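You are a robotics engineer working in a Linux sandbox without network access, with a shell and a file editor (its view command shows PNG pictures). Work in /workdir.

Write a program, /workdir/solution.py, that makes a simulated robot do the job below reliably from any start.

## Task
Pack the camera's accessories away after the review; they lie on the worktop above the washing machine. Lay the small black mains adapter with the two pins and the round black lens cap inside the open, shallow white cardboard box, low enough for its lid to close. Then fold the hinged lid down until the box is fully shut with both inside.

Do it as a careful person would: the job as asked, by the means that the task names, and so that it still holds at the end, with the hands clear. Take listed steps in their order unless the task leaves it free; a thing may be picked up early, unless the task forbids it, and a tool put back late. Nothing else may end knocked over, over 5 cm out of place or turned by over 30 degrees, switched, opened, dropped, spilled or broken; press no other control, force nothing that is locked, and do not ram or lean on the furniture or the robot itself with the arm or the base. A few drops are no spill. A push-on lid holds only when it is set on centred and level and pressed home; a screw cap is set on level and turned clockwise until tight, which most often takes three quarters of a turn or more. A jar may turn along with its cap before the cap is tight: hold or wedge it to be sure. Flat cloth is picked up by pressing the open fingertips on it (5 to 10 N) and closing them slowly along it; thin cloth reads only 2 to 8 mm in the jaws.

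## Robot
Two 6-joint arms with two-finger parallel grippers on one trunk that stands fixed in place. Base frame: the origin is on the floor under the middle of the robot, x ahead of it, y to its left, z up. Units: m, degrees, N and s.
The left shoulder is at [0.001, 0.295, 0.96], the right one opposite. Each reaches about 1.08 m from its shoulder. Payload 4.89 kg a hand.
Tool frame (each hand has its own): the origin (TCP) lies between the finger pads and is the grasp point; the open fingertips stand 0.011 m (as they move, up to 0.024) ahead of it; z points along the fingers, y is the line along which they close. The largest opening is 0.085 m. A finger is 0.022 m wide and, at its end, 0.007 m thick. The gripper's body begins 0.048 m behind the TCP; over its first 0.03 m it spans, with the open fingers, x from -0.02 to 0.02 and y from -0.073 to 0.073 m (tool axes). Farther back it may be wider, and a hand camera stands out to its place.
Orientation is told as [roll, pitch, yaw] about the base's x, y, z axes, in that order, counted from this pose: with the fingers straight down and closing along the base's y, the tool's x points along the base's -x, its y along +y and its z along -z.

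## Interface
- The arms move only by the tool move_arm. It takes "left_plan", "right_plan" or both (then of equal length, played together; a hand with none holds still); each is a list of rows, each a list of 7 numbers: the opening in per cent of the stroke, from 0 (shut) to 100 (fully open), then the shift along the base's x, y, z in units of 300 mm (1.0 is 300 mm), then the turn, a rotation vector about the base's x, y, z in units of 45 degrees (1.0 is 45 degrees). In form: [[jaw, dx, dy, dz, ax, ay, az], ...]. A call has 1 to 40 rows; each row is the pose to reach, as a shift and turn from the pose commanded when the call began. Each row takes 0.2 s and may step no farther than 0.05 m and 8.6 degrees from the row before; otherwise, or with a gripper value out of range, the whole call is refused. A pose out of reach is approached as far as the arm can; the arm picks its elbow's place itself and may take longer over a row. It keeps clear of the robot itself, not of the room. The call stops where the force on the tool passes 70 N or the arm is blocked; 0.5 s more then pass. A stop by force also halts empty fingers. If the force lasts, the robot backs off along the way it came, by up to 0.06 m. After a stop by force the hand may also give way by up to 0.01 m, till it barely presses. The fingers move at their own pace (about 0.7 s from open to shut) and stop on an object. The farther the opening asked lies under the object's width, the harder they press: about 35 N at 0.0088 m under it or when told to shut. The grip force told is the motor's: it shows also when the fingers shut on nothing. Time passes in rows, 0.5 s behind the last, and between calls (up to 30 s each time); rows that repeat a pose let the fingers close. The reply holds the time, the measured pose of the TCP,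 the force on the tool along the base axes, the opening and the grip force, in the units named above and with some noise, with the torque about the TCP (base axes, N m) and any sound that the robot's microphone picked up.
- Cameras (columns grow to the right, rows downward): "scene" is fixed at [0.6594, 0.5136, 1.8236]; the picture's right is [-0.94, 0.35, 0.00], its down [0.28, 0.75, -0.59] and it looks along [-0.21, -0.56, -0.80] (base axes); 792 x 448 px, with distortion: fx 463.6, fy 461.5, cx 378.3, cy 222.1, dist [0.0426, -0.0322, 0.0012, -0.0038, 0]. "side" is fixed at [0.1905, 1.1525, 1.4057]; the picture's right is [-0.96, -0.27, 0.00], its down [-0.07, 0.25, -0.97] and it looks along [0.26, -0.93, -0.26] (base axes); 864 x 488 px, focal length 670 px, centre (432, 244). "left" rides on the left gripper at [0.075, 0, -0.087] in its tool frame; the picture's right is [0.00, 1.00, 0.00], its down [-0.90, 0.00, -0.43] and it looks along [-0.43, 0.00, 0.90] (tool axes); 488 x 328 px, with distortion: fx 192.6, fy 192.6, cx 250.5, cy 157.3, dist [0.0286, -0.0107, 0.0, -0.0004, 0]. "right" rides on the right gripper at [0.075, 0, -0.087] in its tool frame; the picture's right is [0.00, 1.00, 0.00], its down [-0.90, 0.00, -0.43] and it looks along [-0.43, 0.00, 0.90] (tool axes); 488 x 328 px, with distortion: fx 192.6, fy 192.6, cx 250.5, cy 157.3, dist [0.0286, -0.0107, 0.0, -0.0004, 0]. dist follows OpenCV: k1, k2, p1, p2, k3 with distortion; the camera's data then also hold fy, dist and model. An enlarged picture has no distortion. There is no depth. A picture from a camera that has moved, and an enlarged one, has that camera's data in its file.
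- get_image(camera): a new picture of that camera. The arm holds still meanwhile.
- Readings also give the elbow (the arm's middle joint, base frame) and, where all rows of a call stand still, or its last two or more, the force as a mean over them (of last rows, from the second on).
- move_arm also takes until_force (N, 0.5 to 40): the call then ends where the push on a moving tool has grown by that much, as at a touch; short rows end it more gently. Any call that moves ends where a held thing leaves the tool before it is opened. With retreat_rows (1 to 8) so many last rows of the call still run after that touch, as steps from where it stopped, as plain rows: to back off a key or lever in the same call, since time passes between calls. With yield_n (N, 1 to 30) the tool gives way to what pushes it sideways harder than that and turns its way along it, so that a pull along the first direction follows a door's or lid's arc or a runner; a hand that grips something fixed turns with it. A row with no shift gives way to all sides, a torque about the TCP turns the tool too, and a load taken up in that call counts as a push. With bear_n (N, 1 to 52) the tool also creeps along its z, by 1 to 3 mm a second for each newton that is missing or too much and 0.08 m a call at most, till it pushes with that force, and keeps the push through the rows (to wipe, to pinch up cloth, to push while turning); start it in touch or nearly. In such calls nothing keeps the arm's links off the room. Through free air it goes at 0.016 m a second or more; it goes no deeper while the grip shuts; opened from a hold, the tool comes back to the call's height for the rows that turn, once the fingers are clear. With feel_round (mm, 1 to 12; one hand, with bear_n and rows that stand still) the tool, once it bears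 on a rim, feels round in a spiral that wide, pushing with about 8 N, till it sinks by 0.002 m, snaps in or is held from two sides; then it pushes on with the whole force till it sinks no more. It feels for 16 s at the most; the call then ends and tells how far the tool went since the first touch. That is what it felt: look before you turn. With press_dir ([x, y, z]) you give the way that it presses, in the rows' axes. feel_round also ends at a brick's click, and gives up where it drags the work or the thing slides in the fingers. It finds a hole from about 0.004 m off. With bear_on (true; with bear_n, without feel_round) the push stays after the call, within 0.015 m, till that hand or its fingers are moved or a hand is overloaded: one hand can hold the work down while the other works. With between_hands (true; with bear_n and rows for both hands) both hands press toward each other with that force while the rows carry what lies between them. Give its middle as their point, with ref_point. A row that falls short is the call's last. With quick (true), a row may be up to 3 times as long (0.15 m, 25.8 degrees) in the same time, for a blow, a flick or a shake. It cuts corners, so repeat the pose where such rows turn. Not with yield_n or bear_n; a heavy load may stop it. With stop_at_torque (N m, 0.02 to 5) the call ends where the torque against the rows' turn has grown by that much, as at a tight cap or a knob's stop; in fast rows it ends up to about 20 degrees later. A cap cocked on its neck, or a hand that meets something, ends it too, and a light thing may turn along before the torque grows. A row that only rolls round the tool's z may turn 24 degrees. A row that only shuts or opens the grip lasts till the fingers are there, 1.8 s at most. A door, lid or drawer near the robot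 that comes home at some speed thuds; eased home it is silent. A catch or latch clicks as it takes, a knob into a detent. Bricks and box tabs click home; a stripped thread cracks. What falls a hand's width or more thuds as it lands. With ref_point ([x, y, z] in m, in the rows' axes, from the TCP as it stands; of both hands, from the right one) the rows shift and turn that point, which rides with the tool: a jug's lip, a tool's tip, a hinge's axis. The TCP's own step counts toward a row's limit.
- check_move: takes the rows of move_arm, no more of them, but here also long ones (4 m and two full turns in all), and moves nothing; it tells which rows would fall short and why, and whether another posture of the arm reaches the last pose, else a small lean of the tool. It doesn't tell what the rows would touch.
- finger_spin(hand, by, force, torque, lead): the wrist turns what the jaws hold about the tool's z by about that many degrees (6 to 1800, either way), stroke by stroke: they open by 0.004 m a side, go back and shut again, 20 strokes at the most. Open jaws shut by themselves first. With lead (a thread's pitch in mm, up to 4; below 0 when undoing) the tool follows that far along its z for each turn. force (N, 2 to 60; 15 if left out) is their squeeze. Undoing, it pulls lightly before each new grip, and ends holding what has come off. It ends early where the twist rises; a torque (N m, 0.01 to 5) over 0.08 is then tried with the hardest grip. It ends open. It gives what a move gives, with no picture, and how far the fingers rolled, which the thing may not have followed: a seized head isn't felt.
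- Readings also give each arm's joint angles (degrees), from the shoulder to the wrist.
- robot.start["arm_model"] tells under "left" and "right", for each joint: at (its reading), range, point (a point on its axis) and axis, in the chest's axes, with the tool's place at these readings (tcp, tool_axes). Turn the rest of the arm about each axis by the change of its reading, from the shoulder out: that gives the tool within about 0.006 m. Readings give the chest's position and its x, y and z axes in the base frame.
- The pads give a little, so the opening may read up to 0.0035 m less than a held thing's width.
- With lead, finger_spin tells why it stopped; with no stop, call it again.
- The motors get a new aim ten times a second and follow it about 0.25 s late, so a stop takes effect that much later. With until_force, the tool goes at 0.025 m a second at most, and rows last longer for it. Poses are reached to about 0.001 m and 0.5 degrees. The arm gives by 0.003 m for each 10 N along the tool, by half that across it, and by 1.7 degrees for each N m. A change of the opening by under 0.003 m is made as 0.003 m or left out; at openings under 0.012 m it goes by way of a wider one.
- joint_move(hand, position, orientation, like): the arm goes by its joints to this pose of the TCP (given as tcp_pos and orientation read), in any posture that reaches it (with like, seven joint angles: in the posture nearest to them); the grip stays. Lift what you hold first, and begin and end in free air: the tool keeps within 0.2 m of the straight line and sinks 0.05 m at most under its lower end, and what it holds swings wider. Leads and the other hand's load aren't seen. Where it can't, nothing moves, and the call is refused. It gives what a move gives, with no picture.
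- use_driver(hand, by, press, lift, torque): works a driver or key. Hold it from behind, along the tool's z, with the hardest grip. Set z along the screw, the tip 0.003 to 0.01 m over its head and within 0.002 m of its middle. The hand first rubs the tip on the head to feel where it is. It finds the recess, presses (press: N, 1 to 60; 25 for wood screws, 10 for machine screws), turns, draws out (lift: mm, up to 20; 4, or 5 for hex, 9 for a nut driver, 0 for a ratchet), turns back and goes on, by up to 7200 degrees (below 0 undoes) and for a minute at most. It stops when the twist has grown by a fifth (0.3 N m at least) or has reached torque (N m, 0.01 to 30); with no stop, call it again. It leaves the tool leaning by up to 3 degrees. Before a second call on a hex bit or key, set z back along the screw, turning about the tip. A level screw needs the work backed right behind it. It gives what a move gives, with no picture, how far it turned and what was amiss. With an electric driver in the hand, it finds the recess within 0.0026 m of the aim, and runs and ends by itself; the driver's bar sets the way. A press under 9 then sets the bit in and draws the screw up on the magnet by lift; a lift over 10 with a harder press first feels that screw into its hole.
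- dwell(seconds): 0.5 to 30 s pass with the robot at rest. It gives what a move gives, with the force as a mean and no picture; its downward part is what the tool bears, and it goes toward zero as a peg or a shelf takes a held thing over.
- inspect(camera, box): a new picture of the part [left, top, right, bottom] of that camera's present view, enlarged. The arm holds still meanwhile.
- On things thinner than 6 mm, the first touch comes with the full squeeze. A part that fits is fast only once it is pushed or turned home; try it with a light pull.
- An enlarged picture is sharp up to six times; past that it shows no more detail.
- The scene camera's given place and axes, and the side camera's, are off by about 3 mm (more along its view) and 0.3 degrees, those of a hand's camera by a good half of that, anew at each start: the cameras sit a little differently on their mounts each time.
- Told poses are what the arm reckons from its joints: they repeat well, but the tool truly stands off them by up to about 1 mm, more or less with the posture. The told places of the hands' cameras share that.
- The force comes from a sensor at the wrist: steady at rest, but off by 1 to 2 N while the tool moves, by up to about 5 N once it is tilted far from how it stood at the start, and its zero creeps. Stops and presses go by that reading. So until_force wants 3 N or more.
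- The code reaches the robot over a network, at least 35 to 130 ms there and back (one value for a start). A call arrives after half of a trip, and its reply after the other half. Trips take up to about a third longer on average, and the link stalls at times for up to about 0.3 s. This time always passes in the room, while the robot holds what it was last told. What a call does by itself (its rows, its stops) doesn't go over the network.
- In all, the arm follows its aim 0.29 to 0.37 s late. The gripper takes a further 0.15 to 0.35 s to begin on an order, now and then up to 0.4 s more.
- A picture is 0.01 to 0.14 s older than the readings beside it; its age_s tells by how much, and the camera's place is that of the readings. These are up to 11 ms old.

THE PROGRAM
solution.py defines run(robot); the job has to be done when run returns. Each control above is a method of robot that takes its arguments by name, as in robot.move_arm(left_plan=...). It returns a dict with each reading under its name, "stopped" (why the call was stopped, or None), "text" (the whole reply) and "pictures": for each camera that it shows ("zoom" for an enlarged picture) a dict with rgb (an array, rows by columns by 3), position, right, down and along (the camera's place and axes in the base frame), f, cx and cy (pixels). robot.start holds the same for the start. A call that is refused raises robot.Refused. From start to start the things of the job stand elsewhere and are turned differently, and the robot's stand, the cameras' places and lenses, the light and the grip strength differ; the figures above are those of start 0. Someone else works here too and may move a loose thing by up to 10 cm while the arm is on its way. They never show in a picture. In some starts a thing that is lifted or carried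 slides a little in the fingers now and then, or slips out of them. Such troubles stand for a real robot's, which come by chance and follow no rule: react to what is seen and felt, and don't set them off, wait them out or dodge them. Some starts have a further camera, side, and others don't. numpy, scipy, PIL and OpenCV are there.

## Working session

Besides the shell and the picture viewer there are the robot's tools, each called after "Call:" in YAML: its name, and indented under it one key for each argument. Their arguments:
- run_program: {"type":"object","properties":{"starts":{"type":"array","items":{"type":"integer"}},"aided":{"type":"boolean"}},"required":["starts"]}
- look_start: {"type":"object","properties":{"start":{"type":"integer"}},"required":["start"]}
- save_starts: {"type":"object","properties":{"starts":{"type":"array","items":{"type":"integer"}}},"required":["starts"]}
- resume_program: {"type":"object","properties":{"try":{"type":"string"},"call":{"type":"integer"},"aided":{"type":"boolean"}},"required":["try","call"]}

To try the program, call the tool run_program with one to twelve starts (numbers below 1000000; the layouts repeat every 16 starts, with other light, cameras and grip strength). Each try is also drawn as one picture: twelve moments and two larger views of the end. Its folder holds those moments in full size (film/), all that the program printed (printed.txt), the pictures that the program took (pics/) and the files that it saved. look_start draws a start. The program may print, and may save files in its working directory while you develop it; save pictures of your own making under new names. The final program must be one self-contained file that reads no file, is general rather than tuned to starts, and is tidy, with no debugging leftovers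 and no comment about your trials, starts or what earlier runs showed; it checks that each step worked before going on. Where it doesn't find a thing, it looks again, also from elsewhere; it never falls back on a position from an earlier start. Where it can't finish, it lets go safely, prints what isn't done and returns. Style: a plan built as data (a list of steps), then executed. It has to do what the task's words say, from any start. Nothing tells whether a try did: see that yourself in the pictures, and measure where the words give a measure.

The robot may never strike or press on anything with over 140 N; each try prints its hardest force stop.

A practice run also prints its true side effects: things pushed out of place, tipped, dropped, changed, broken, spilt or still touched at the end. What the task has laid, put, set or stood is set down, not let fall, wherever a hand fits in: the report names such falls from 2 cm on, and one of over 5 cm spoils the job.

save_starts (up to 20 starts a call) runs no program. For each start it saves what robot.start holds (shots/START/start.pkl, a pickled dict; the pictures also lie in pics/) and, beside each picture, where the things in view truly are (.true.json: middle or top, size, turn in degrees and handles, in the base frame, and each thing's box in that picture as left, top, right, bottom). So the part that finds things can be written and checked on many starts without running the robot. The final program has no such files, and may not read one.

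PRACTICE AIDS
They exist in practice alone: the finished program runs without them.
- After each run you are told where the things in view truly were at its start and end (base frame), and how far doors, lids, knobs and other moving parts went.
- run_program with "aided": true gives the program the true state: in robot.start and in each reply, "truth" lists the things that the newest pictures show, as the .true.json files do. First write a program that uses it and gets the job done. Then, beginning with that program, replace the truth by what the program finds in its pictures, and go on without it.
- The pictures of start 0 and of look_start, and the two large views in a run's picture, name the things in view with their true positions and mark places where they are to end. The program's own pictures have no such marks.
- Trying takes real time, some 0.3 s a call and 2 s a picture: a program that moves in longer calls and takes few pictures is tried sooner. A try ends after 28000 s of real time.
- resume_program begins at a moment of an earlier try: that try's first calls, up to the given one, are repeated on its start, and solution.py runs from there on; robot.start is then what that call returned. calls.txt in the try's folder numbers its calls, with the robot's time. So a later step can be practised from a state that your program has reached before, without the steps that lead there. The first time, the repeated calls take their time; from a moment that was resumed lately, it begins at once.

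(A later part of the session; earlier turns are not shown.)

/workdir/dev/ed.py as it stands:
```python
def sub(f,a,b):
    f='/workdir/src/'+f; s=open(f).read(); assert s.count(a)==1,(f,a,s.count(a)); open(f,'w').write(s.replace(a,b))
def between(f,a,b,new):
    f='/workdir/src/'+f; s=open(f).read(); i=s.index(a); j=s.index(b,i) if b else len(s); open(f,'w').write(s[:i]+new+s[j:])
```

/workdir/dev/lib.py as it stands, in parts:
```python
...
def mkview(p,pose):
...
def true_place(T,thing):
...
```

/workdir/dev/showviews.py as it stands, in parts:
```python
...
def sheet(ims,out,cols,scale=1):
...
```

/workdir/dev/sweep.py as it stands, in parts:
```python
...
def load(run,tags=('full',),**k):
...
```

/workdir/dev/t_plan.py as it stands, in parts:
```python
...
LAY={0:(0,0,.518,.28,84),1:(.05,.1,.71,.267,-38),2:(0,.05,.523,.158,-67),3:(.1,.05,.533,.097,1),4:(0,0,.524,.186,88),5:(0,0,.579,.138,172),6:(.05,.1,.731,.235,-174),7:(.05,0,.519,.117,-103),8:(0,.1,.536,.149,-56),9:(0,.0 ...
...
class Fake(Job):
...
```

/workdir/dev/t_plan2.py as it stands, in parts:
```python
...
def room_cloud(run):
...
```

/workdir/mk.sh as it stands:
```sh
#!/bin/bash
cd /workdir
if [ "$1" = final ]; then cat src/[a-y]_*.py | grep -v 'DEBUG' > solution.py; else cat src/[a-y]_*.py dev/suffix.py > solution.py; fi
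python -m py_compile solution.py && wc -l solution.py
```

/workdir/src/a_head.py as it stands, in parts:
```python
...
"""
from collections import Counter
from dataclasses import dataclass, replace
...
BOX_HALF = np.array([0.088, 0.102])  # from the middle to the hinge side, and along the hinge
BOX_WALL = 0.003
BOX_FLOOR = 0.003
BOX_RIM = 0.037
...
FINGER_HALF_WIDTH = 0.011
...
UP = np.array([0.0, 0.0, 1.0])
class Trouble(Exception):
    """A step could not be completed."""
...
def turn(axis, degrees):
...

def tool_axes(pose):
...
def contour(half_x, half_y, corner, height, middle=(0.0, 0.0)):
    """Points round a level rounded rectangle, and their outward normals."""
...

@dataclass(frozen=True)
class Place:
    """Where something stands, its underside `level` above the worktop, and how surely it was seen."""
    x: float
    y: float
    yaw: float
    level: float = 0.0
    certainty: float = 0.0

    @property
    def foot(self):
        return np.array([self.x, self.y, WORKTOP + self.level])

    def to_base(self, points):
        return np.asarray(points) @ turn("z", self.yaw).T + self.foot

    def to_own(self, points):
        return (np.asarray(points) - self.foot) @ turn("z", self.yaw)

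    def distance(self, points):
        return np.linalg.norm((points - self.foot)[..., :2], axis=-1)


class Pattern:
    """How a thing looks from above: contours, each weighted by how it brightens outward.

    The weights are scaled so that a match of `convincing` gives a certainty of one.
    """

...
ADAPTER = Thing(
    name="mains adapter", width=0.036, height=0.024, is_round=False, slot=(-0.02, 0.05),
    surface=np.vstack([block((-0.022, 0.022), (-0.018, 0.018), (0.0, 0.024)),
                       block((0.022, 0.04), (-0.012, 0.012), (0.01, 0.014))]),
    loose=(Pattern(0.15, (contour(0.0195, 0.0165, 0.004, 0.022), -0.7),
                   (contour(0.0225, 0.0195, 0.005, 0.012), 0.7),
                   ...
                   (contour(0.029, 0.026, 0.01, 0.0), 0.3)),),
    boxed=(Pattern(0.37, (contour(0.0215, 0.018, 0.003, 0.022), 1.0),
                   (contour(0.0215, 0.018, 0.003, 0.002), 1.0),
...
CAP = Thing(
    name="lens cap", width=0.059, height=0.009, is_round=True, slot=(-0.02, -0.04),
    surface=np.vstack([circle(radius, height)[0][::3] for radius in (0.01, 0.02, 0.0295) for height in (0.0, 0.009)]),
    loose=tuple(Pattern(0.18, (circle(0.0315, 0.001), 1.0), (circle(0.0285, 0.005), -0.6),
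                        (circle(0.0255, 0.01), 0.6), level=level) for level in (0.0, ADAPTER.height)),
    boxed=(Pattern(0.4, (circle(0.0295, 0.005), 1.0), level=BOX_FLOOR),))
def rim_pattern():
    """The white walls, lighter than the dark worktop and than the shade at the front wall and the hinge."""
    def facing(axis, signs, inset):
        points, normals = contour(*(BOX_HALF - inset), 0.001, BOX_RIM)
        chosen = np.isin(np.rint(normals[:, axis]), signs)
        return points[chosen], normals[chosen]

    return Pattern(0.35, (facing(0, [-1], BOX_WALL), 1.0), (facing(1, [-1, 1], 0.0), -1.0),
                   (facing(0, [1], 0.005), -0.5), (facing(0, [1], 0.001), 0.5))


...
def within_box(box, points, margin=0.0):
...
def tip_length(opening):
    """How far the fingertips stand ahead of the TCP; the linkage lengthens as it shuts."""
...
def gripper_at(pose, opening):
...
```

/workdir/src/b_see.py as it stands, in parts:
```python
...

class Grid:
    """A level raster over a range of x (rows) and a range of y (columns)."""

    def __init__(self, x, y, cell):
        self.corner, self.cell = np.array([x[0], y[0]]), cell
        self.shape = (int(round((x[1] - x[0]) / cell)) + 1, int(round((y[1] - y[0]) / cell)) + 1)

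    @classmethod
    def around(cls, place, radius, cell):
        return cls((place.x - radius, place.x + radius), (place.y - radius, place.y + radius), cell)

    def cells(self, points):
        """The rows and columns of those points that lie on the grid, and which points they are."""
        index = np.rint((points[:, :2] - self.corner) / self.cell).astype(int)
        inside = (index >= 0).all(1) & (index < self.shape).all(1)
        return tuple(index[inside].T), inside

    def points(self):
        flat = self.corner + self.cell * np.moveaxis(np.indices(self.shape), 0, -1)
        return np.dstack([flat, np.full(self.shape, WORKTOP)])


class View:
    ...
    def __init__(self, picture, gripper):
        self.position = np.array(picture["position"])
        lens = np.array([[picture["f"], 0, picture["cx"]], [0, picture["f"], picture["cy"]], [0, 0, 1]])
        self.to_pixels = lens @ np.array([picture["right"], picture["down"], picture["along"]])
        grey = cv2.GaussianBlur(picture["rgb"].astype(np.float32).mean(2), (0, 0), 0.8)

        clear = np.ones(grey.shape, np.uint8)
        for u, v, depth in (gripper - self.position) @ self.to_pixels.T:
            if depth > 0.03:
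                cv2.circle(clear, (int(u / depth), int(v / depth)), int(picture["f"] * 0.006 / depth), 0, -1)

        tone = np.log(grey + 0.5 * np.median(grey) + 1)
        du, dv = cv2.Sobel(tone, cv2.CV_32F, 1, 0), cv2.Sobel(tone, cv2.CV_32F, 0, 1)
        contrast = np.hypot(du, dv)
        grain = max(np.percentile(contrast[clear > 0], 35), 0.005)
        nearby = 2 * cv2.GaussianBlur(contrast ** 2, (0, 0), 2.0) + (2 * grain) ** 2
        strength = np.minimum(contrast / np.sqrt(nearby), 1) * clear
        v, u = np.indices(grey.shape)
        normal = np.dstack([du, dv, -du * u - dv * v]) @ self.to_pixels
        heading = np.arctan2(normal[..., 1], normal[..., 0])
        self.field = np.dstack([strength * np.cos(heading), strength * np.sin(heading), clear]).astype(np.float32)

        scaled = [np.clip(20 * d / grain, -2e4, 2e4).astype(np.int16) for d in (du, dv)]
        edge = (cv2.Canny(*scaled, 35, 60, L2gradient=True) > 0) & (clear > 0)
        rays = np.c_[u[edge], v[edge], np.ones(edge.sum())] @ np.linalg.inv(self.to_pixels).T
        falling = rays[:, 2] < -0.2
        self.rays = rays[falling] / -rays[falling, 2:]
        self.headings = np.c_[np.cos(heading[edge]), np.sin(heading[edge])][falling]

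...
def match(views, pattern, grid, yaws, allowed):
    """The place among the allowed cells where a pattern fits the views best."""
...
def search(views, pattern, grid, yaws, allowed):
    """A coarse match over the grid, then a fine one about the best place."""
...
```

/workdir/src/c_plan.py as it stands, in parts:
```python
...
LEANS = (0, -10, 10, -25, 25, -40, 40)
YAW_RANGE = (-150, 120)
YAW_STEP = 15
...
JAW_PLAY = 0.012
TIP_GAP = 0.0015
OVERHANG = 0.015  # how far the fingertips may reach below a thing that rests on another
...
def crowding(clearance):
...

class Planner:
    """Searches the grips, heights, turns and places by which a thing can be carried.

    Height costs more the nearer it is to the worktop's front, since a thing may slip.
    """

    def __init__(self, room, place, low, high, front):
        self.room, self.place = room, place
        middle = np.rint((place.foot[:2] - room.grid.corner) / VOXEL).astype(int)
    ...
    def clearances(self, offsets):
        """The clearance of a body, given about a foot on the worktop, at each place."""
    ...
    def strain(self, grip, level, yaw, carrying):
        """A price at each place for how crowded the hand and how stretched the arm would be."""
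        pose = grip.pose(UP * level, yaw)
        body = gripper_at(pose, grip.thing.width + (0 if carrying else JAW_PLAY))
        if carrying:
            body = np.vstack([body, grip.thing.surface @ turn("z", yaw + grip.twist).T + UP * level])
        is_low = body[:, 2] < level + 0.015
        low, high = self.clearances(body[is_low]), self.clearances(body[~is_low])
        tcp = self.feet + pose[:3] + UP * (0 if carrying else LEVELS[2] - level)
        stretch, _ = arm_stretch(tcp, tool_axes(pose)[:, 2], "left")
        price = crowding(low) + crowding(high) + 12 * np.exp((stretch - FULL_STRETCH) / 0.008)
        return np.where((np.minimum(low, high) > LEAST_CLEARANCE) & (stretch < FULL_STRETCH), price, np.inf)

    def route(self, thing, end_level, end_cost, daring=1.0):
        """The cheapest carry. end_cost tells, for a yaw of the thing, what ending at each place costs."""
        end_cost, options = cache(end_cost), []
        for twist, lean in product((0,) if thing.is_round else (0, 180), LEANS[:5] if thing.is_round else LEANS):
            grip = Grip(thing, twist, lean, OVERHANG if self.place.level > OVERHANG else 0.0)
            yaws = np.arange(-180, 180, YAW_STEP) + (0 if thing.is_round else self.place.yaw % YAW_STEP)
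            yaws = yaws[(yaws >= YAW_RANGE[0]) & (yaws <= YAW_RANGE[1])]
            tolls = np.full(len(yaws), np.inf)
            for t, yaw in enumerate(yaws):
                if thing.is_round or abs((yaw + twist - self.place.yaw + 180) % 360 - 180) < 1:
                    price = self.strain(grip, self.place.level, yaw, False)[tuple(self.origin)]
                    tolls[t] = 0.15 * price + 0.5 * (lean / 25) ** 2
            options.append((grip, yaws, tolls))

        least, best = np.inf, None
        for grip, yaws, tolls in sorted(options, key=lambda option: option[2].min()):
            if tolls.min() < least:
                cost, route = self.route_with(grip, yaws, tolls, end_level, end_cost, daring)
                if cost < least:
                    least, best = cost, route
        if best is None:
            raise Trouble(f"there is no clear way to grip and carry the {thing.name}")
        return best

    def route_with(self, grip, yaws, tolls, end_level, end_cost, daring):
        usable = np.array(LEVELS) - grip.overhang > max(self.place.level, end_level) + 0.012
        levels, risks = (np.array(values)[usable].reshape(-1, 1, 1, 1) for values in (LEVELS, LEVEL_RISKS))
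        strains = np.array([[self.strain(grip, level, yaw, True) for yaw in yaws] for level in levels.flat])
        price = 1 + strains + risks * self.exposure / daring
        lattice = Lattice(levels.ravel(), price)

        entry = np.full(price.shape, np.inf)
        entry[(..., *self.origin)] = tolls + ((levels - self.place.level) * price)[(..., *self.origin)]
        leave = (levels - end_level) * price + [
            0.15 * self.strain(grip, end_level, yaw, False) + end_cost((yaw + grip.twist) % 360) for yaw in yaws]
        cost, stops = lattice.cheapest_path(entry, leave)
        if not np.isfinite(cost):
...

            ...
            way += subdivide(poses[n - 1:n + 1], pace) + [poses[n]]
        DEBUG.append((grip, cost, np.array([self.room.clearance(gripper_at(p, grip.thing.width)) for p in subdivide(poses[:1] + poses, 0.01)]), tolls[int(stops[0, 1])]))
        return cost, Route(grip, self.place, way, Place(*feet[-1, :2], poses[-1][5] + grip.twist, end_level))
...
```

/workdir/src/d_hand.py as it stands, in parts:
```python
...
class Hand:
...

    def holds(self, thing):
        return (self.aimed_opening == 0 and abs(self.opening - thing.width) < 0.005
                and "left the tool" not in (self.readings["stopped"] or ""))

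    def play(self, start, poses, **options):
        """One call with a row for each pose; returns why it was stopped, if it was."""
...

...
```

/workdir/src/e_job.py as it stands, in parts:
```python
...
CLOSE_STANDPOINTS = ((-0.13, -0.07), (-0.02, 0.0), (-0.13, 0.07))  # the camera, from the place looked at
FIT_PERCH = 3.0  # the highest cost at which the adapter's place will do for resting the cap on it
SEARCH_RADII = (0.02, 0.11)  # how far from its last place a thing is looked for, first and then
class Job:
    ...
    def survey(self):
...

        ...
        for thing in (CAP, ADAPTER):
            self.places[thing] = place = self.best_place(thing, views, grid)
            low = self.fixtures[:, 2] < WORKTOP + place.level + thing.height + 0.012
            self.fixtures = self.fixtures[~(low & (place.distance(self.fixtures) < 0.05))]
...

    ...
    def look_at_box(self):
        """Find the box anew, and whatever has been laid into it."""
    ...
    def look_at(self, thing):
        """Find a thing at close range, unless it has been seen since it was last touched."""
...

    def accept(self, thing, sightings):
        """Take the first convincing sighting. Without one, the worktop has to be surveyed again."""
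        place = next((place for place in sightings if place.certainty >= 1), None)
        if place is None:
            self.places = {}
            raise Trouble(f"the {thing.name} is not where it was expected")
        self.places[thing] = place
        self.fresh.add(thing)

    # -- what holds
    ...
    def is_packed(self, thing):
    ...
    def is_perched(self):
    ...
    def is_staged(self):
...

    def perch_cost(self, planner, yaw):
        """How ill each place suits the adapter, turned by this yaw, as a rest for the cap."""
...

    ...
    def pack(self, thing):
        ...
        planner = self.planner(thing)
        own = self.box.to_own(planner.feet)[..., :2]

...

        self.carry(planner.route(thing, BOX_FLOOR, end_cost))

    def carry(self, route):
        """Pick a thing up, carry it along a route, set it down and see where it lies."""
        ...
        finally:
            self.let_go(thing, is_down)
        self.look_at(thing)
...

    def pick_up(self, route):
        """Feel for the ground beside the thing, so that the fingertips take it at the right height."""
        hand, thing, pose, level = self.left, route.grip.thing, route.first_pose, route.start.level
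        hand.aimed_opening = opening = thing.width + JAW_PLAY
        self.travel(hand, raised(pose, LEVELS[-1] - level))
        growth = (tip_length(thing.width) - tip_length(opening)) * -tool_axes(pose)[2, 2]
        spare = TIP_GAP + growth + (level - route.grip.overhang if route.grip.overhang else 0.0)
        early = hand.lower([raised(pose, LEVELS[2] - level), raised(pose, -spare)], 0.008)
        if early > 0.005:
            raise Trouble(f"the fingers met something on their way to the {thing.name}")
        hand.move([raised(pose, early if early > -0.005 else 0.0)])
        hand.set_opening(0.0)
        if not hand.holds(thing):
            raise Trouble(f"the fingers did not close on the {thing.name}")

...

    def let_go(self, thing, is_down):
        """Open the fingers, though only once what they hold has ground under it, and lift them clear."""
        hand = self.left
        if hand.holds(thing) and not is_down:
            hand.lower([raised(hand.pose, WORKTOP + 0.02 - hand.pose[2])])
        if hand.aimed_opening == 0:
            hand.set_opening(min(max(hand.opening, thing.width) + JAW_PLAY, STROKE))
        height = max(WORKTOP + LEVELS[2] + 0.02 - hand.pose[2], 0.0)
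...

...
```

View /workdir/m1.png

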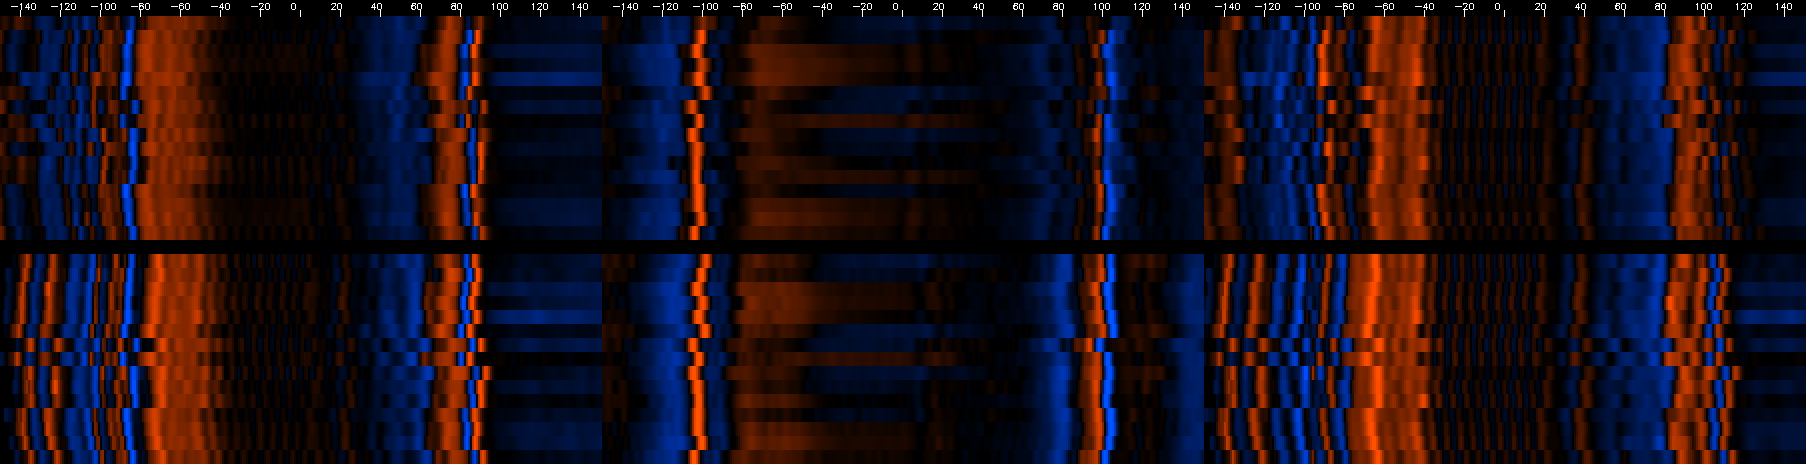

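```bash
cd /workdir && cat > dev/t_rim3.py <<'EOF'
from lib import *
def facing(axis, signs, inset):
    points, normals = contour(*(BOX_HALF - inset), 0.001, BOX_RIM)
    chosen = np.isin(np.rint(normals[:, axis]), signs)
    return points[chosen], normals[chosen]
base=[(facing(0, [-1], BOX_WALL), 1.0), (facing(1, [-1, 1], 0.0), -1.0)]
VAR={'a':base+[(facing(0,[-1],.016),-.7),(facing(0,[1],.014),.7)],
     'b':base+[(facing(0,[-1],.016),-.5),(facing(0,[-1],.034),-.5),(facing(0,[1],.014),.7),(facing(0,[1],.033),-.5)],
     'c':base+[(facing(0,[-1],.014),-1),(facing(0,[1],.012),.7),(facing(0,[1],.033),-.7)]}
R={k:[] for k in VAR}
for run in sorted(glob.glob('runs/01[89]_*'))[int(sys.argv[1])::2]:
    V,EV=pickle.load(open(f'{run}/looks.pkl','rb')); T=EV[0][2]
    b=Place(*T['camera box inside']['top'][:2],0); g=Grid.around(b,0.3,0.002); F=g.points()
    for e in [e for e in EV if e[0]=="box"]:
        W=[mkview(*V[n]) for n in e[1]]; out='%s %2d'%(run[9:],len(W))
        for k,s in VAR.items():
            pat=Pattern(.35,*s); y=np.arange(-4,5,2)
            p=search(W,pat,g,y,b.distance(F)<.007); q=match(W,pat,g,y,b.distance(F)>.012); r=match(W,pat,g,y,b.distance(F)>.12)
            out+=' %s %+.0f %.2f/%.2f/%.2f'%(k,(p.x-b.x)*1e3,p.certainty,q.certainty,r.certainty)
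        print(out,flush=True)
EOF
export OMP_NUM_THREADS=1; (python dev/t_rim3.py 0 > /tmp/a.txt & python dev/t_rim3.py 1 > /tmp/b.txt; wait); cat /tmp/a.txt /tmp/b.txt | awk '!($1 $2 in s){s[$1 $2]=1; print; next} $1=="start101"'
```

```text
start0 36 a +0 1.02/0.67/0.42 b +0 0.97/0.65/0.41 c +0 0.91/0.63/0.44
start0  3 a +0 1.71/1.12/0.61 b +0 1.58/1.05/0.53 c +0 1.46/0.90/0.59
start13 36 a -2 1.71/1.01/0.54 b -2 1.60/0.84/0.57 c -2 1.61/0.86/0.51
start13  3 a -1 2.01/1.31/0.78 b -1 1.88/1.21/0.66 c -1 1.83/1.07/0.65
start3 36 a -2 1.74/0.90/0.60 b -3 1.61/0.89/0.53 c -3 1.57/0.89/0.55
start3  3 a -2 2.01/1.17/0.78 b -2 1.87/1.11/0.71 c -2 1.80/1.03/0.69
start7 36 a +2 1.31/0.69/0.45 b +2 1.21/0.72/0.47 c +2 1.20/0.68/0.46
start7  3 a +3 1.94/1.36/0.67 b +3 1.80/1.26/0.64 c +3 1.71/1.06/0.57
start101 36 a +1 1.30/0.70/0.51 b +1 1.24/0.69/0.52 c +0 1.27/0.75/0.50
start101  3 a +2 1.67/1.02/0.75 b +2 1.54/0.99/0.63 c +1 1.49/0.89/0.67
start101  3 a +2 1.68/1.01/0.76 b +2 1.50/0.89/0.61 c +2 1.54/0.98/0.68
start101  3 a +2 1.74/1.02/0.83 b +2 1.56/0.89/0.65 c +2 1.58/0.95/0.66
start104 36 a +1 1.47/0.83/0.45 b +1 1.37/0.77/0.47 c +1 1.32/0.81/0.46
start104  3 a +2 2.00/1.41/0.63 b +2 1.83/1.32/0.61 c +2 1.72/1.17/0.59
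start106 36 a -3 1.68/0.93/0.62 b -3 1.56/0.78/0.54 c -3 1.61/0.84/0.54
start106  3 a -2 1.97/1.11/0.76 b -2 1.80/1.06/0.61 c -2 1.71/1.01/0.63
start108 36 a -2 1.66/0.95/0.51 b -2 1.57/0.93/0.58 c -1 1.57/0.94/0.53
start108  3 a -1 2.03/1.22/0.72 b -1 1.86/1.17/0.63 c -0 1.74/1.11/0.65
start10 36 a -1 1.73/1.03/0.55 b -1 1.61/0.88/0.55 c -1 1.62/0.92/0.50
start10  3 a -0 1.97/1.25/0.76 b -0 1.85/1.18/0.61 c -1 1.81/1.07/0.66
start14 36 a -2 1.43/0.81/0.46 b -2 1.35/0.80/0.47 c -2 1.37/0.82/0.44
start14  3 a -2 1.92/1.24/0.82 b -2 1.79/1.17/0.67 c -2 1.70/1.00/0.63
start5 36 a -4 1.51/0.80/0.52 b -4 1.42/0.76/0.46 c -4 1.39/0.79/0.47
start5  3 a -4 2.08/1.29/0.84 b -4 1.90/1.22/0.65 c -3 1.79/1.06/0.69
start9 36 a -4 1.57/0.93/0.53 b -4 1.48/0.86/0.46 c -4 1.44/0.80/0.49
start9  3 a -4 1.99/1.35/0.80 b -4 1.83/1.28/0.67 c -4 1.79/1.13/0.66
start103 36 a +0 1.52/0.85/0.48 b +0 1.42/0.81/0.53 c +0 1.45/0.87/0.46
start103  3 a +1 2.02/1.28/0.69 b +1 1.85/1.16/0.63 c +2 1.79/1.15/0.68
start105 36 a +0 1.60/0.90/0.50 b +0 1.49/0.87/0.48 c +0 1.49/0.79/0.50
start107 36 a -2 1.58/0.80/0.49 b -2 1.48/0.76/0.49 c -2 1.51/0.82/0.49
start107  3 a -2 1.91/1.18/0.78 b -2 1.74/1.10/0.61 c -2 1.66/1.02/0.70
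start109 36 a +0 1.67/0.88/0.45 b +0 1.54/0.82/0.47 c +0 1.51/0.81/0.43
start109  3 a +1 1.90/1.26/0.64 b +1 1.73/1.19/0.61 c +1 1.64/1.07/0.55
```

```bash
cd /workdir && PYTHONPATH=dev python - <<'EOF'
from ed import *
sub('a_head.py','''                   (facing(0, [1], 0.005), -0.5), (facing(0, [1], 0.001), 0.5))''','''                   (facing(0, [-1], 0.016), -0.7), (facing(0, [1], 0.014), 0.7))''')
sub('a_head.py','than the dark worktop and than the shade at the front wall and the hinge.','than the dark worktop outside and than the shade that they cast inside.')
sub('b_see.py','''        grey = cv2.GaussianBlur(picture["rgb"].astype(np.float32).mean(2), (0, 0), 0.8)
''','''        blur = max(0.8, BLUR * picture["f"])
        grey = cv2.GaussianBlur(picture["rgb"].astype(np.float32).mean(2), (0, 0), blur)
''')
sub('b_see.py','contrast ** 2, (0, 0), 2.0)','contrast ** 2, (0, 0), 2.5 * blur)')
sub('b_see.py','''class Grid:''','''BLUR = 0.002  # as an angle of view


class Grid:''')
EOF
cat > dev/t_blur.py <<'EOF'
from lib import *
import lib
for blur in map(float,sys.argv[1:]):
  lib.BLUR=blur; R={}
  for run in sorted(glob.glob('runs/01[89]_*')):
    V,EV=pickle.load(open(f'{run}/looks.pkl','rb')); seen=set()
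    for name,idx,T in EV:
        if name=='box' or len(idx)>3: continue
        th=CAP if name==CAP.name else ADAPTER; t=true_place(T,th); b=Place(*T['camera box inside']['top'][:2],0)
        if within_box(b,t.foot): continue
        key=(name[0],t.level>.01)
        if key in seen: continue
        seen.add(key)
        W=[mkview(*V[n]) for n in idx]; g=Grid.around(t,.1,.0015); F=g.points(); yaws=[0.] if th.is_round else np.arange(0,360,8)
        pat=th.loose[int(t.level>.01)]
        p=search(W,pat,g,yaws,t.distance(F)<.008)
        q=max((search(W,pt,g,yaws,(t.distance(F)>.02)&((true_place(T,CAP).distance(F)>.03))) for pt in th.loose),key=lambda p:p.certainty)
        o=search(W,th.loose[1-int(t.level>.01)],g,yaws,t.distance(F)<.02).certainty if th.is_round else 0
        R.setdefault(key,[]).append((p.certainty,q.certainty,o,np.hypot(p.x-t.x,p.y-t.y)*1e3))
  for k,v in R.items():
    v=np.array(v); print(blur,k,len(v),'true min %.2f med %.2f | false max %.2f med %.2f | ratio min %.2f | otherlevel max %.2f ratio %.2f | err %.1f %.1f'%(v[:,0].min(),np.median(v[:,0]),v[:,1].max(),np.median(v[:,1]),(v[:,0]/v[:,1]).min(),v[:,2].max(),(v[:,0]/(v[:,2]+1e-9)).min().clip(0,99),v[:,3].mean(),v[:,3].max()),flush=True)
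EOF
export OMP_NUM_THREADS=1; (python dev/t_blur.py 0.001 0.002 > /tmp/a.txt & python dev/t_blur.py 0.0027 0.0035 > /tmp/b.txt; wait); cat /tmp/a.txt /tmp/b.txt
```

```text
0.001 ('l', False) 16 true min 1.30 med 1.83 | false max 0.76 med 0.39 | ratio min 1.71 | otherlevel max 0.87 ratio 1.64 | err 1.9 4.3
0.001 ('m', False) 16 true min 1.34 med 1.72 | false max 1.32 med 1.07 | ratio min 1.41 | otherlevel max 0.00 ratio 99.00 | err 1.9 4.0
0.001 ('l', True) 7 true min 0.96 med 1.33 | false max 0.61 med 0.48 | ratio min 2.15 | otherlevel max 0.62 ratio 1.75 | err 1.7 2.3
0.002 ('l', False) 16 true min 1.49 med 1.98 | false max 0.92 med 0.45 | ratio min 1.62 | otherlevel max 0.98 ratio 1.60 | err 1.8 4.2
0.002 ('m', False) 16 true min 1.65 med 2.07 | false max 1.54 med 1.30 | ratio min 1.41 | otherlevel max 0.00 ratio 99.00 | err 2.0 4.0
0.002 ('l', True) 7 true min 1.23 med 1.57 | false max 0.69 med 0.56 | ratio min 2.06 | otherlevel max 0.76 ratio 1.79 | err 1.5 2.2
0.0027 ('l', False) 16 true min 1.57 med 2.03 | false max 1.02 med 0.48 | ratio min 1.55 | otherlevel max 1.01 ratio 1.55 | err 1.8 4.0
0.0027 ('m', False) 16 true min 2.04 med 2.31 | false max 1.65 med 1.42 | ratio min 1.44 | otherlevel max 0.00 ratio 99.00 | err 2.2 4.4
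0.0027 ('l', True) 7 true min 1.32 med 1.59 | false max 0.72 med 0.62 | ratio min 2.00 | otherlevel max 0.82 ratio 1.80 | err 1.5 2.2
0.0035 ('l', False) 16 true min 1.58 med 2.03 | false max 1.09 med 0.50 | ratio min 1.45 | otherlevel max 1.10 ratio 1.43 | err 1.8 4.0
0.0035 ('m', False) 16 true min 2.28 med 2.53 | false max 1.71 med 1.51 | ratio min 1.46 | otherlevel max 0.00 ratio 99.00 | err 2.1 4.8
0.0035 ('l', True) 7 true min 1.32 med 1.54 | false max 0.71 med 0.66 | ratio min 2.02 | otherlevel max 0.85 ratio 1.71 | err 1.6 2.3
```

```bash
cd /workdir && cat > /tmp/e5.py <<'EOF'
from ed import *
sub('b_see.py','BLUR = 0.002 ','BLUR = 0.0027 ')
sub('a_head.py','loose=(Pattern(0.15,','loose=(Pattern(0.18,')
sub('a_head.py','boxed=(Pattern(0.37,','boxed=(Pattern(0.34,')
between('e_job.py','    def accept(self','        self.places[thing] = place\n        self.fresh','''    def accept(self, thing, sightings):
        """Take the first plain sighting, else the last. If that is doubtful, a new survey is due."""
        for place in sightings:
            if place.certainty >= PLAIN:
                break
        if place.certainty < 1:
            self.places = {}
            raise Trouble(f"the {thing.name} is not where it was expected")
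''')
sub('e_job.py','FIT_PERCH = 3.0 ','''PLAIN = 1.4  # a certainty that no partial likeness reaches
FIT_PERCH = 3.0 ''')

# grips
between('c_plan.py','@dataclass(frozen=True)\nclass Grip:','@dataclass(frozen=True)\nclass Route','''@dataclass(frozen=True)
class Grip:
    """How a thing sits in the left hand. The twist is the thing's yaw less the tool's."""
    thing: Thing
    twist: float
    lean: float
    overhang: float

    @property
    def span(self):
        """From where to where the thing reaches along the line on which the fingers close."""
        across = self.thing.surface @ turn("z", self.twist)[1]
        return across.min(), across.max()

    @property
    def width(self):
        return round(np.ptp(self.span), 3)

    def pose(self, foot, yaw):
        """The pose that holds the thing level with its foot at this point."""
        _, across, along = tool_axes([0, 0, 0, 0, -self.lean, yaw]).T
        tip = TIP_GAP + FINGER_HALF_WIDTH * abs(np.sin(np.radians(self.lean))) - self.overhang
        middle = max(self.thing.height / 2, tip)
        ahead = (middle - tip) / -along[2] - tip_length(self.width)
        return np.r_[foot + UP * middle + along * ahead + across * np.mean(self.span), 0, -self.lean, yaw]


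''')
sub('c_plan.py','gripper_at(pose, grip.thing.width + (0 if carrying else JAW_PLAY))','gripper_at(pose, grip.width + (0 if carrying else JAW_PLAY))')
sub('c_plan.py','gripper_at(p, grip.thing.width)','gripper_at(p, grip.width)')
between('c_plan.py','    def route(self, thing','    def route_with','''    def access(self, thing, level, overhang, yaw):
        """The strain at each place of taking a thing there, with the hand about upright and at this yaw."""
        yaws = [(yaw + twist + 180) % 360 - 180 for twist in (0, 180)]
        return np.min([self.strain(Grip(thing, 0, lean, overhang), level, tool_yaw, False)
                       for tool_yaw in yaws if YAW_RANGE[0] <= tool_yaw <= YAW_RANGE[1] for lean in LEANS[:3]], 0)

    def grips(self, thing, twists=(0, 180)):
        """Each grip with the tool's yaws and the toll for picking the thing up at them, the best first."""
        options = []
        for twist, lean in product((0,), LEANS[:5]) if thing.is_round else product(twists, LEANS):
            grip = Grip(thing, twist, lean, OVERHANG if self.place.level > OVERHANG else 0.0)
            yaws = np.arange(-180, 180, YAW_STEP) + (0 if thing.is_round else self.place.yaw % YAW_STEP)
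            yaws = yaws[(yaws >= YAW_RANGE[0]) & (yaws <= YAW_RANGE[1])]
            tolls = np.full(len(yaws), np.inf)
            for t, yaw in enumerate(yaws):
                if thing.is_round or abs((yaw + twist - self.place.yaw + 180) % 360 - 180) < 1:
                    price = self.strain(grip, self.place.level, yaw, False)[tuple(self.origin)]
                    tolls[t] = 0.15 * price + 0.5 * (lean / 25) ** 2
            options.append(Option(grip, yaws, tolls))
        return sorted(options, key=lambda option: option.tolls.min())

    def route(self, options, end_level, end_cost, daring=1.0):
        """The cheapest carry. end_cost tells, for a yaw of the thing, what ending at each place costs."""
        end_cost, least, best = cache(end_cost), np.inf, None
        for option in options:
            if option.tolls.min() < least:
                cost, route = self.route_with(*option, end_level, end_cost, daring)
                if cost < least:
                    least, best = cost, route
        if best is None:
            raise Trouble(f"there is no clear way to grip and carry the {options[0].grip.thing.name}")
        return best

''')
sub('c_plan.py','''class Planner:''','''Option = namedtuple("Option", "grip yaws tolls")


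class Planner:''')
sub('a_head.py','from collections import Counter','from collections import Counter, namedtuple')
between('e_job.py','    def perch_cost(','        own = self.box.to_own(planner.feet)','''    def free_adapter(self):
        """If the fingers have no room at the adapter's sides, take it by its ends and shift it a little."""
        planner = self.planner(ADAPTER)
        sideways, endwise = planner.grips(ADAPTER), planner.grips(ADAPTER, (90, 270))
        if sideways[0].tolls.min() > endwise[0].tolls.min() + 8:
            self.carry(planner.route(
                endwise, 0.0, lambda yaw: 0.3 * planner.access(ADAPTER, 0.0, 0.0, yaw) + planner.exposure, 0.1))

    def perch_cost(self, planner, yaw):
        """How ill each place suits the adapter, turned by this yaw, as a rest for the cap."""
        hand = planner.access(CAP, ADAPTER.height, ADAPTER.height, yaw)
        rest = crowding(planner.clearances(CAP.surface * [1.4, 1.4, 1]))
        return 0.4 * (hand + rest) + planner.exposure - 1 + (self.places[CAP].distance(planner.feet) / 0.11) ** 3

    def stage_adapter(self):
        for thing in (CAP, ADAPTER):
            self.look_at(thing)
        self.free_adapter()
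        planner = self.planner(ADAPTER)
        if self.perch_cost(planner, self.places[ADAPTER].yaw)[tuple(planner.origin)] > FIT_PERCH:
            self.carry(planner.route(planner.grips(ADAPTER), 0.0, partial(self.perch_cost, planner)))
        self.stage = self.places[ADAPTER]

    def perch_cap(self):
        for thing in (ADAPTER, CAP):
            self.look_at(thing)
        if self.is_perched() or not self.is_staged():
            return
        planner = self.planner(CAP)
        rest = replace(self.places[ADAPTER], level=ADAPTER.height)
        distance = rest.distance(planner.feet)
        end_cost = np.where(distance == distance.min(), 0, np.inf)
        self.carry(replace(planner.route(planner.grips(CAP), rest.level, lambda yaw: end_cost, 0.2), end=rest))

    def pack(self, thing):
        if "box" not in self.fresh:
            self.look_at_box()
            self.fresh.discard(thing)
        self.look_at(thing)
        if self.is_packed(thing) or not self.is_perched():
            return
        if thing is ADAPTER:
            self.free_adapter()
        planner = self.planner(thing)
''')
sub('e_job.py','planner.route(thing, BOX_FLOOR, end_cost)','planner.route(planner.grips(thing), BOX_FLOOR, end_cost)')
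sub('e_job.py','self.let_go(thing, is_down)','self.let_go(route.grip, is_down)')
sub('e_job.py','''        hand, thing, pose, level = self.left, route.grip.thing, route.first_pose, route.start.level
        hand.aimed_opening = opening = thing.width + JAW_PLAY''','''        hand, grip, pose, level = self.left, route.grip, route.first_pose, route.start.level
        hand.aimed_opening = opening = grip.width + JAW_PLAY''')
sub('e_job.py','tip_length(thing.width) - tip_length(opening)','tip_length(grip.width) - tip_length(opening)')
sub('e_job.py','(level - route.grip.overhang if route.grip.overhang else 0.0)','(level - grip.overhang if grip.overhang else 0.0)')
sub('e_job.py','on their way to the {thing.name}','on their way to the {grip.thing.name}')
sub('e_job.py','''        if not hand.holds(thing):
            raise Trouble(f"the fingers did not close on the {thing.name}")''','''        if not hand.holds(grip.width):
            raise Trouble(f"the fingers did not close on the {grip.thing.name}")''')
sub('e_job.py','        if not hand.holds(thing):\n            self.places','        if not hand.holds(route.grip.width):\n            self.places')
sub('e_job.py','def let_go(self, thing, is_down)','def let_go(self, grip, is_down)')
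sub('e_job.py','if hand.holds(thing) and not is_down','if hand.holds(grip.width) and not is_down')
sub('e_job.py','max(hand.opening, thing.width)','max(hand.opening, grip.width)')
sub('d_hand.py','def holds(self, thing):','def holds(self, width):')
sub('d_hand.py','abs(self.opening - thing.width)','abs(self.opening - width)')
EOF
PYTHONPATH=dev python /tmp/e5.py; ./mk.sh
cat > dev/t_rand.py <<'EOF'
from lib import *
import t_plan,os
from t_plan import LAY,Fake
from t_plan2 import room_cloud
t_plan.ims=ims=[]; rng=np.random.default_rng(int(sys.argv[1])); N=int(sys.argv[2])
C=[room_cloud('018_start%d'%s) for s in (0,3,5,7,9,10,13,14)]
OBS=[(.62,.225,.04),(.657,.044,.036),(.589,-.011,.04),(.607,.056,.012),(.535,.002,.012),(.9,.078,.036),(.94,.245,.08),(.72,.16,.03)]
import io,contextlib
n=0; bad=[]
while n<N:
    s=int(rng.integers(16)); dx,dy,x,y,yaw=LAY[s]
    if rng.random()<.25: x,y,yaw=(.805,.175,rng.uniform(-180,180)) if rng.random()<.6 else (.764,.249,rng.uniform(-180,180))
    a=rng.uniform(0,6.28); r=rng.uniform(.04,.1); x+=r*np.cos(a); y+=r*np.sin(a)
    p=Place(x-.009*np.cos(np.radians(yaw)),y-.009*np.sin(np.radians(yaw)),yaw); S=p.to_base(ADAPTER.surface)
    if x<.515 or y>.31 or any((np.hypot(S[:,0]-ox,S[:,1]-oy)<orr+.008).any() for ox,oy,orr in OBS) or ((S[:,0]>.775)&(S[:,1]<.03)).any(): continue
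    n+=1; t_plan.s,t_plan.dx,t_plan.dy=s,dx,dy
    j=Fake(); j.box=Place(.6+dx,-.21+dy,0); j.lid_angle=98; j.fixtures=C[rng.integers(8)]+[dx,dy,0]
    j.places={CAP:Place(.72+dx,.16+dy,0),ADAPTER:replace(p,x=p.x+dx,y=p.y+dy)}
    pl=j.planner(ADAPTER); t1,t2=(pl.grips(ADAPTER,tw)[0].tolls.min() for tw in((0,180),(90,270)))
    buf=io.StringIO(); k=len(ims); e=''
    with contextlib.redirect_stdout(buf):
        try: j.stage_adapter()
        except Trouble as ex: e='FAIL'
    if t1>8 or e: print('dx%.2f (%.3f %.3f %4.0f) side %.1f end %.1f'%(dx,x,y,yaw,t1,t2),e,' || '.join(l.split(' ',2)[2].rsplit(' n',1)[0] for l in buf.getvalue().strip().split('\n') if l),flush=True)
    else: del ims[k:]
sheet(ims[:16],'m%s.png'%sys.argv[1],4)
EOF
export OMP_NUM_THREADS=1; (timeout 560 python dev/t_rand.py 1 45 > /tmp/a.txt 2>&1 & timeout 560 python dev/t_rand.py 2 45 > /tmp/b.txt 2>&1; wait); cat /tmp/a.txt /tmp/b.txt
```

```text
1141 solution.py
dx0.10 (0.537 0.070    6) side inf end 5.6  lean 40 yaw -84>6 cost 15.6 toll 5.6 minclear 6 rows 18 end(0.576 0.126) || lean 0 yaw -84>-69 cost 6.0 toll 0.4 minclear 22 rows 4 end(0.576 0.126)
dx0.05 (0.525 0.237 -109) side inf end 0.2  lean 10 yaw -19>-64 cost 8.3 toll 0.2 minclear 13 rows 36 end(0.768 0.254)
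dx0.05 (0.544 0.221  -91) side inf end 0.5  lean 40 yaw -1>-1 cost 8.0 toll 1.3 minclear 20 rows 10 end(0.576 0.134) || lean 0 yaw -91>-136 cost 2.3 toll 0.4 minclear 24 rows 20 end(0.808 0.174)
dx0.00 (0.557 0.280   88) side 9.1 end 1.8  lean 40 yaw -92>28 cost 14.7 toll 9.1 minclear 8 rows 49 end(0.805 0.207)
dx0.05 (0.570 0.147  129) side inf end 0.5  lean -10 yaw -141>-126 cost 5.8 toll 0.5 minclear 12 rows 24 end(0.808 0.172) || lean 10 yaw -36>-6 cost 1.6 toll 0.5 minclear 16 rows 6 end(0.816 0.156)
dx0.10 (0.839 0.122  -97) side inf end 17.7  lean 40 yaw -7>-112 cost 22.6 toll 17.7 minclear 6 rows 21 end(0.752 0.083) || lean 10 yaw -22>-7 cost 4.6 toll 3.1 minclear 11 rows 10 end(0.808 0.163)
dx0.00 (0.584 0.130  -56) side 8.8 end inf  lean -10 yaw -56>-11 cost 12.4 toll 8.9 minclear 12 rows 17 end(0.803 0.177)
dx0.00 (0.541 0.203   84) side 8.0 end 0.5  lean 40 yaw 84>24 cost 13.0 toll 8.0 minclear 12 rows 43 end(0.804 0.194)
dx0.05 (0.562 0.158  129) side inf end 0.3  lean -10 yaw -141>-126 cost 5.8 toll 0.3 minclear 9 rows 23 end(0.800 0.175) || lean 10 yaw -36>-6 cost 1.5 toll 0.3 minclear 24 rows 6 end(0.808 0.167)
dx0.05 (0.662 0.299  -38) side inf end 0.3  lean -10 yaw 52>52 cost 2.2 toll 0.3 minclear 22 rows 9 end(0.735 0.265)
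dx0.10 (0.528 0.061    6) side 12.5 end 5.6  lean 40 yaw 6>6 cost 17.9 toll 12.5 minclear 4 rows 24 end(0.807 0.164)
dx0.10 (0.606 0.149    6) side inf end 2.4  lean -10 yaw -84>-129 cost 7.4 toll 2.5 minclear 9 rows 19 end(0.805 0.172)
dx0.05 (0.747 0.221  157) side 11.3 end 0.2  lean -10 yaw 67>67 cost 1.6 toll 0.2 minclear 27 rows 4 end(0.779 0.234)
dx0.00 (0.653 0.125  172) side inf end inf FAIL 
dx0.05 (0.521 0.227  -91) side inf end 0.2  lean 10 yaw -1>-61 cost 8.3 toll 0.2 minclear 14 rows 36 end(0.769 0.252)
dx0.05 (0.627 0.296  -38) side 12.5 end 4.3  lean 40 yaw -128>-98 cost 8.0 toll 4.3 minclear 9 rows 15 end(0.764 0.254)
dx0.00 (0.837 0.200  -76) side inf end 0.1  lean 10 yaw 14>-31 cost 1.7 toll 0.1 minclear 29 rows 9 end(0.810 0.184)
dx0.05 (0.543 0.155  129) side 8.8 end 0.1  lean -10 yaw -141>-126 cost 6.1 toll 0.2 minclear 12 rows 21 end(0.804 0.172) || lean 10 yaw -36>-6 cost 1.8 toll 0.5 minclear 20 rows 6 end(0.812 0.156)
dx0.00 (0.543 0.245   84) side inf end 0.5  lean 25 yaw -6>9 cost 9.6 toll 0.5 minclear 12 rows 8 end(0.566 0.132) || lean 0 yaw -81>-141 cost 3.2 toll 0.5 minclear 22 rows 22 end(0.806 0.180)
dx0.05 (0.683 0.307  157) side inf end inf FAIL 
dx0.00 (0.612 0.139  -67) side 9.1 end inf  lean 0 yaw -67>-22 cost 13.1 toll 9.1 minclear 34 rows 14 end(0.808 0.163)
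dx0.05 (0.540 0.187 -103) side 9.1 end 1.8  lean 40 yaw 77>32 cost 14.6 toll 9.1 minclear 9 rows 39 end(0.798 0.211)
dx0.05 (0.525 0.070 -109) side 8.3 end 2.8  lean 10 yaw -109>-34 cost 12.4 toll 8.3 minclear 6 rows 26 end(0.808 0.159)
dx0.05 (0.542 0.228  -91) side inf end 0.4  lean 10 yaw -1>-61 cost 7.5 toll 0.4 minclear 15 rows 35 end(0.766 0.253)
dx0.05 (0.569 0.071 -109) side inf end inf FAIL 
dx0.10 (0.612 0.110    6) side inf end inf FAIL 
```

```bash
cd /workdir && cat > /tmp/e6.py <<'EOF'
from ed import *
sub('c_plan.py','''        for twist, lean in product((0,), LEANS[:5]) if thing.is_round else product(twists, LEANS):
''','''        for twist, lean in product((0,) if thing.is_round else twists, LEANS):
            if abs(lean) > 25 and (thing.is_round or twist % 180):
                continue
''')
sub('c_plan.py','0.15 * price + 0.5 * (lean / 25) ** 2','0.15 * price + 0.5 * (lean / 25) ** 2 + (3 if twist % 90 else 0)')
between('e_job.py','    def free_adapter','    def perch_cost','''    def free_adapter(self):
        """If the fingers have no room at the adapter's sides, take it however they can and shift it a little."""
        planner = self.planner(ADAPTER)
        sideways, anyhow = planner.grips(ADAPTER), planner.grips(ADAPTER, range(0, 360, 30))
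        if sideways[0].tolls.min() > anyhow[0].tolls.min() + 8:
            self.carry(planner.route(
                anyhow, 0.0, lambda yaw: 0.3 * planner.access(ADAPTER, 0.0, 0.0, yaw) + planner.exposure, 0.1))

''')
between('d_hand.py','    def holds','    def play','''    def holds(self, grip):
        return (self.aimed_opening == 0 and grip.thing.width - 0.005 < self.opening < grip.width + 0.005
                and "left the tool" not in (self.readings["stopped"] or ""))

''')
import re
f='/workdir/src/e_job.py'; s=open(f).read(); s=s.replace('holds(grip.width)','holds(grip)').replace('holds(route.grip.width)','holds(route.grip)'); open(f,'w').write(s)
EOF
PYTHONPATH=dev python /tmp/e6.py; ./mk.sh
cat > /tmp/g.py <<'EOF'
from t_plan2 import *
OBS=[(.62,.225,.048),(.657,.044,.044),(.589,-.011,.048),(.607,.056,.024),(.535,.002,.024),(.9,.078,.045),(.94,.245,.09)]
for s in (0,3,5,7,9,10,13,14):
    P=room_cloud('018_start%d'%s); P=P[(P[:,0]<.9)&(P[:,1]>-.1)&(P[:,1]<.42)&~((P[:,0]>.71)&(P[:,1]<.05))]
    for x,y,r in OBS: P=P[np.hypot(P[:,0]-x,P[:,1]-y)>r]
    c=Counter(map(tuple,np.round(P[:,:2]/.04).astype(int)))
    print(s,len(P),' '.join('(%.2f %.2f n%d h%.0f)'%(k[0]*.04,k[1]*.04,n,(P[(np.round(P[:,:2]/.04)==k).all(1),2].max()-.9)*1e3) for k,n in c.most_common(9)))
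EOF
PYTHONPATH=dev python /tmp/g.py
export OMP_NUM_THREADS=1; (timeout 520 python dev/t_rand.py 1 45 > /tmp/a.txt 2>&1 & timeout 520 python dev/t_rand.py 2 45 > /tmp/b.txt 2>&1; wait); cat /tmp/a.txt /tmp/b.txt | cut -c1-125
```

```text
1143 solution.py
dx0.10 (0.537 0.070    6) side inf end 11.7  lean 10 yaw -54>-54 cost 8.9 toll 3.4 minclear 14 rows 21 end(0.792 0.134) || le
dx0.05 (0.525 0.237 -109) side inf end 0.2  lean 10 yaw -19>-64 cost 8.3 toll 0.2 minclear 13 rows 36 end(0.768 0.254)
dx0.05 (0.544 0.221  -91) side inf end 0.5  lean 10 yaw -1>-61 cost 8.0 toll 0.5 minclear 16 rows 38 end(0.784 0.246)
dx0.00 (0.557 0.280   88) side 9.1 end 2.0  lean 40 yaw -92>28 cost 14.7 toll 9.1 minclear 8 rows 49 end(0.805 0.207)
dx0.05 (0.570 0.147  129) side inf end 0.5  lean -10 yaw -141>-126 cost 5.8 toll 0.5 minclear 12 rows 24 end(0.808 0.172) || 
dx0.10 (0.839 0.122  -97) side inf end inf  lean 25 yaw -37>23 cost 11.6 toll 9.2 minclear 8 rows 12 end(0.800 0.179) || lean
dx0.00 (0.584 0.130  -56) side 8.8 end inf  lean -10 yaw -56>-11 cost 12.4 toll 8.9 minclear 12 rows 17 end(0.803 0.177)
dx0.00 (0.541 0.203   84) side 8.0 end 0.5  lean 40 yaw 84>24 cost 13.0 toll 8.0 minclear 12 rows 43 end(0.804 0.194)
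dx0.05 (0.562 0.158  129) side inf end 0.3  lean -10 yaw -141>-126 cost 5.8 toll 0.3 minclear 9 rows 23 end(0.800 0.175) || l
dx0.05 (0.662 0.299  -38) side inf end 0.3  lean -10 yaw 52>52 cost 2.2 toll 0.3 minclear 22 rows 9 end(0.735 0.265)
dx0.10 (0.528 0.061    6) side 12.5 end 5.9  lean 10 yaw -54>-69 cost 11.3 toll 4.2 minclear 12 rows 26 end(0.791 0.116) || l
dx0.10 (0.606 0.149    6) side inf end 2.4  lean -10 yaw -84>-129 cost 7.4 toll 2.5 minclear 9 rows 19 end(0.805 0.172)
dx0.05 (0.747 0.221  157) side 11.3 end 0.2  lean -10 yaw 67>67 cost 1.6 toll 0.2 minclear 27 rows 4 end(0.779 0.234)
dx0.00 (0.653 0.125  172) side inf end inf FAIL 
dx0.05 (0.521 0.227  -91) side inf end 0.2  lean 10 yaw -1>-61 cost 8.3 toll 0.2 minclear 14 rows 36 end(0.769 0.252)
dx0.05 (0.627 0.296  -38) side 12.5 end 8.3  lean -10 yaw 82>82 cost 7.1 toll 3.6 minclear 15 rows 7 end(0.596 0.318) || lean
dx0.00 (0.837 0.200  -76) side inf end 0.1  lean 10 yaw 14>-31 cost 1.7 toll 0.1 minclear 29 rows 9 end(0.810 0.184)
dx0.05 (0.543 0.155  129) side 8.8 end 0.1  lean -10 yaw -141>-126 cost 6.1 toll 0.2 minclear 12 rows 21 end(0.804 0.172) || 
dx0.00 (0.543 0.245   84) side inf end 0.5  lean 25 yaw -6>9 cost 9.6 toll 0.5 minclear 12 rows 8 end(0.566 0.132) || lean 0 
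dx0.05 (0.683 0.307  157) side inf end inf  lean -10 yaw 97>97 cost 6.4 toll 4.3 minclear 18 rows 7 end(0.763 0.279)
dx0.00 (0.612 0.139  -67) side 9.1 end inf  lean 0 yaw -67>-22 cost 13.1 toll 9.1 minclear 34 rows 14 end(0.808 0.163)
dx0.05 (0.540 0.187 -103) side 9.1 end 2.0  lean 40 yaw 77>32 cost 14.6 toll 9.1 minclear 9 rows 39 end(0.798 0.211)
dx0.05 (0.525 0.070 -109) side 8.3 end 4.0  lean 10 yaw -109>-34 cost 12.4 toll 8.3 minclear 6 rows 26 end(0.808 0.159)
dx0.05 (0.542 0.228  -91) side inf end 0.4  lean 10 yaw -1>-61 cost 7.5 toll 0.4 minclear 15 rows 35 end(0.766 0.253)
dx0.05 (0.569 0.071 -109) side inf end inf  lean 25 yaw -49>-19 cost 11.3 toll 3.6 minclear 15 rows 12 end(0.572 0.112) || le
dx0.10 (0.612 0.110    6) side inf end inf  lean 10 yaw -54>-54 cost 9.8 toll 6.1 minclear 13 rows 14 end(0.795 0.133) || leaTraceback (most recent call last):
  File "/tmp/g.py", line 1, in <module>
    from t_plan2 import *
  File "/workdir/dev/t_plan2.py", line 1, in <module>
    from lib import *
  File "/workdir/dev/lib.py", line 3, in <module>
    from showviews import sheet,lab
  File "/workdir/dev/showviews.py", line 1, in <module>
    import sys,pickle,cv2,numpy as np
ModuleNotFoundError: No module named 'cv2'
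```

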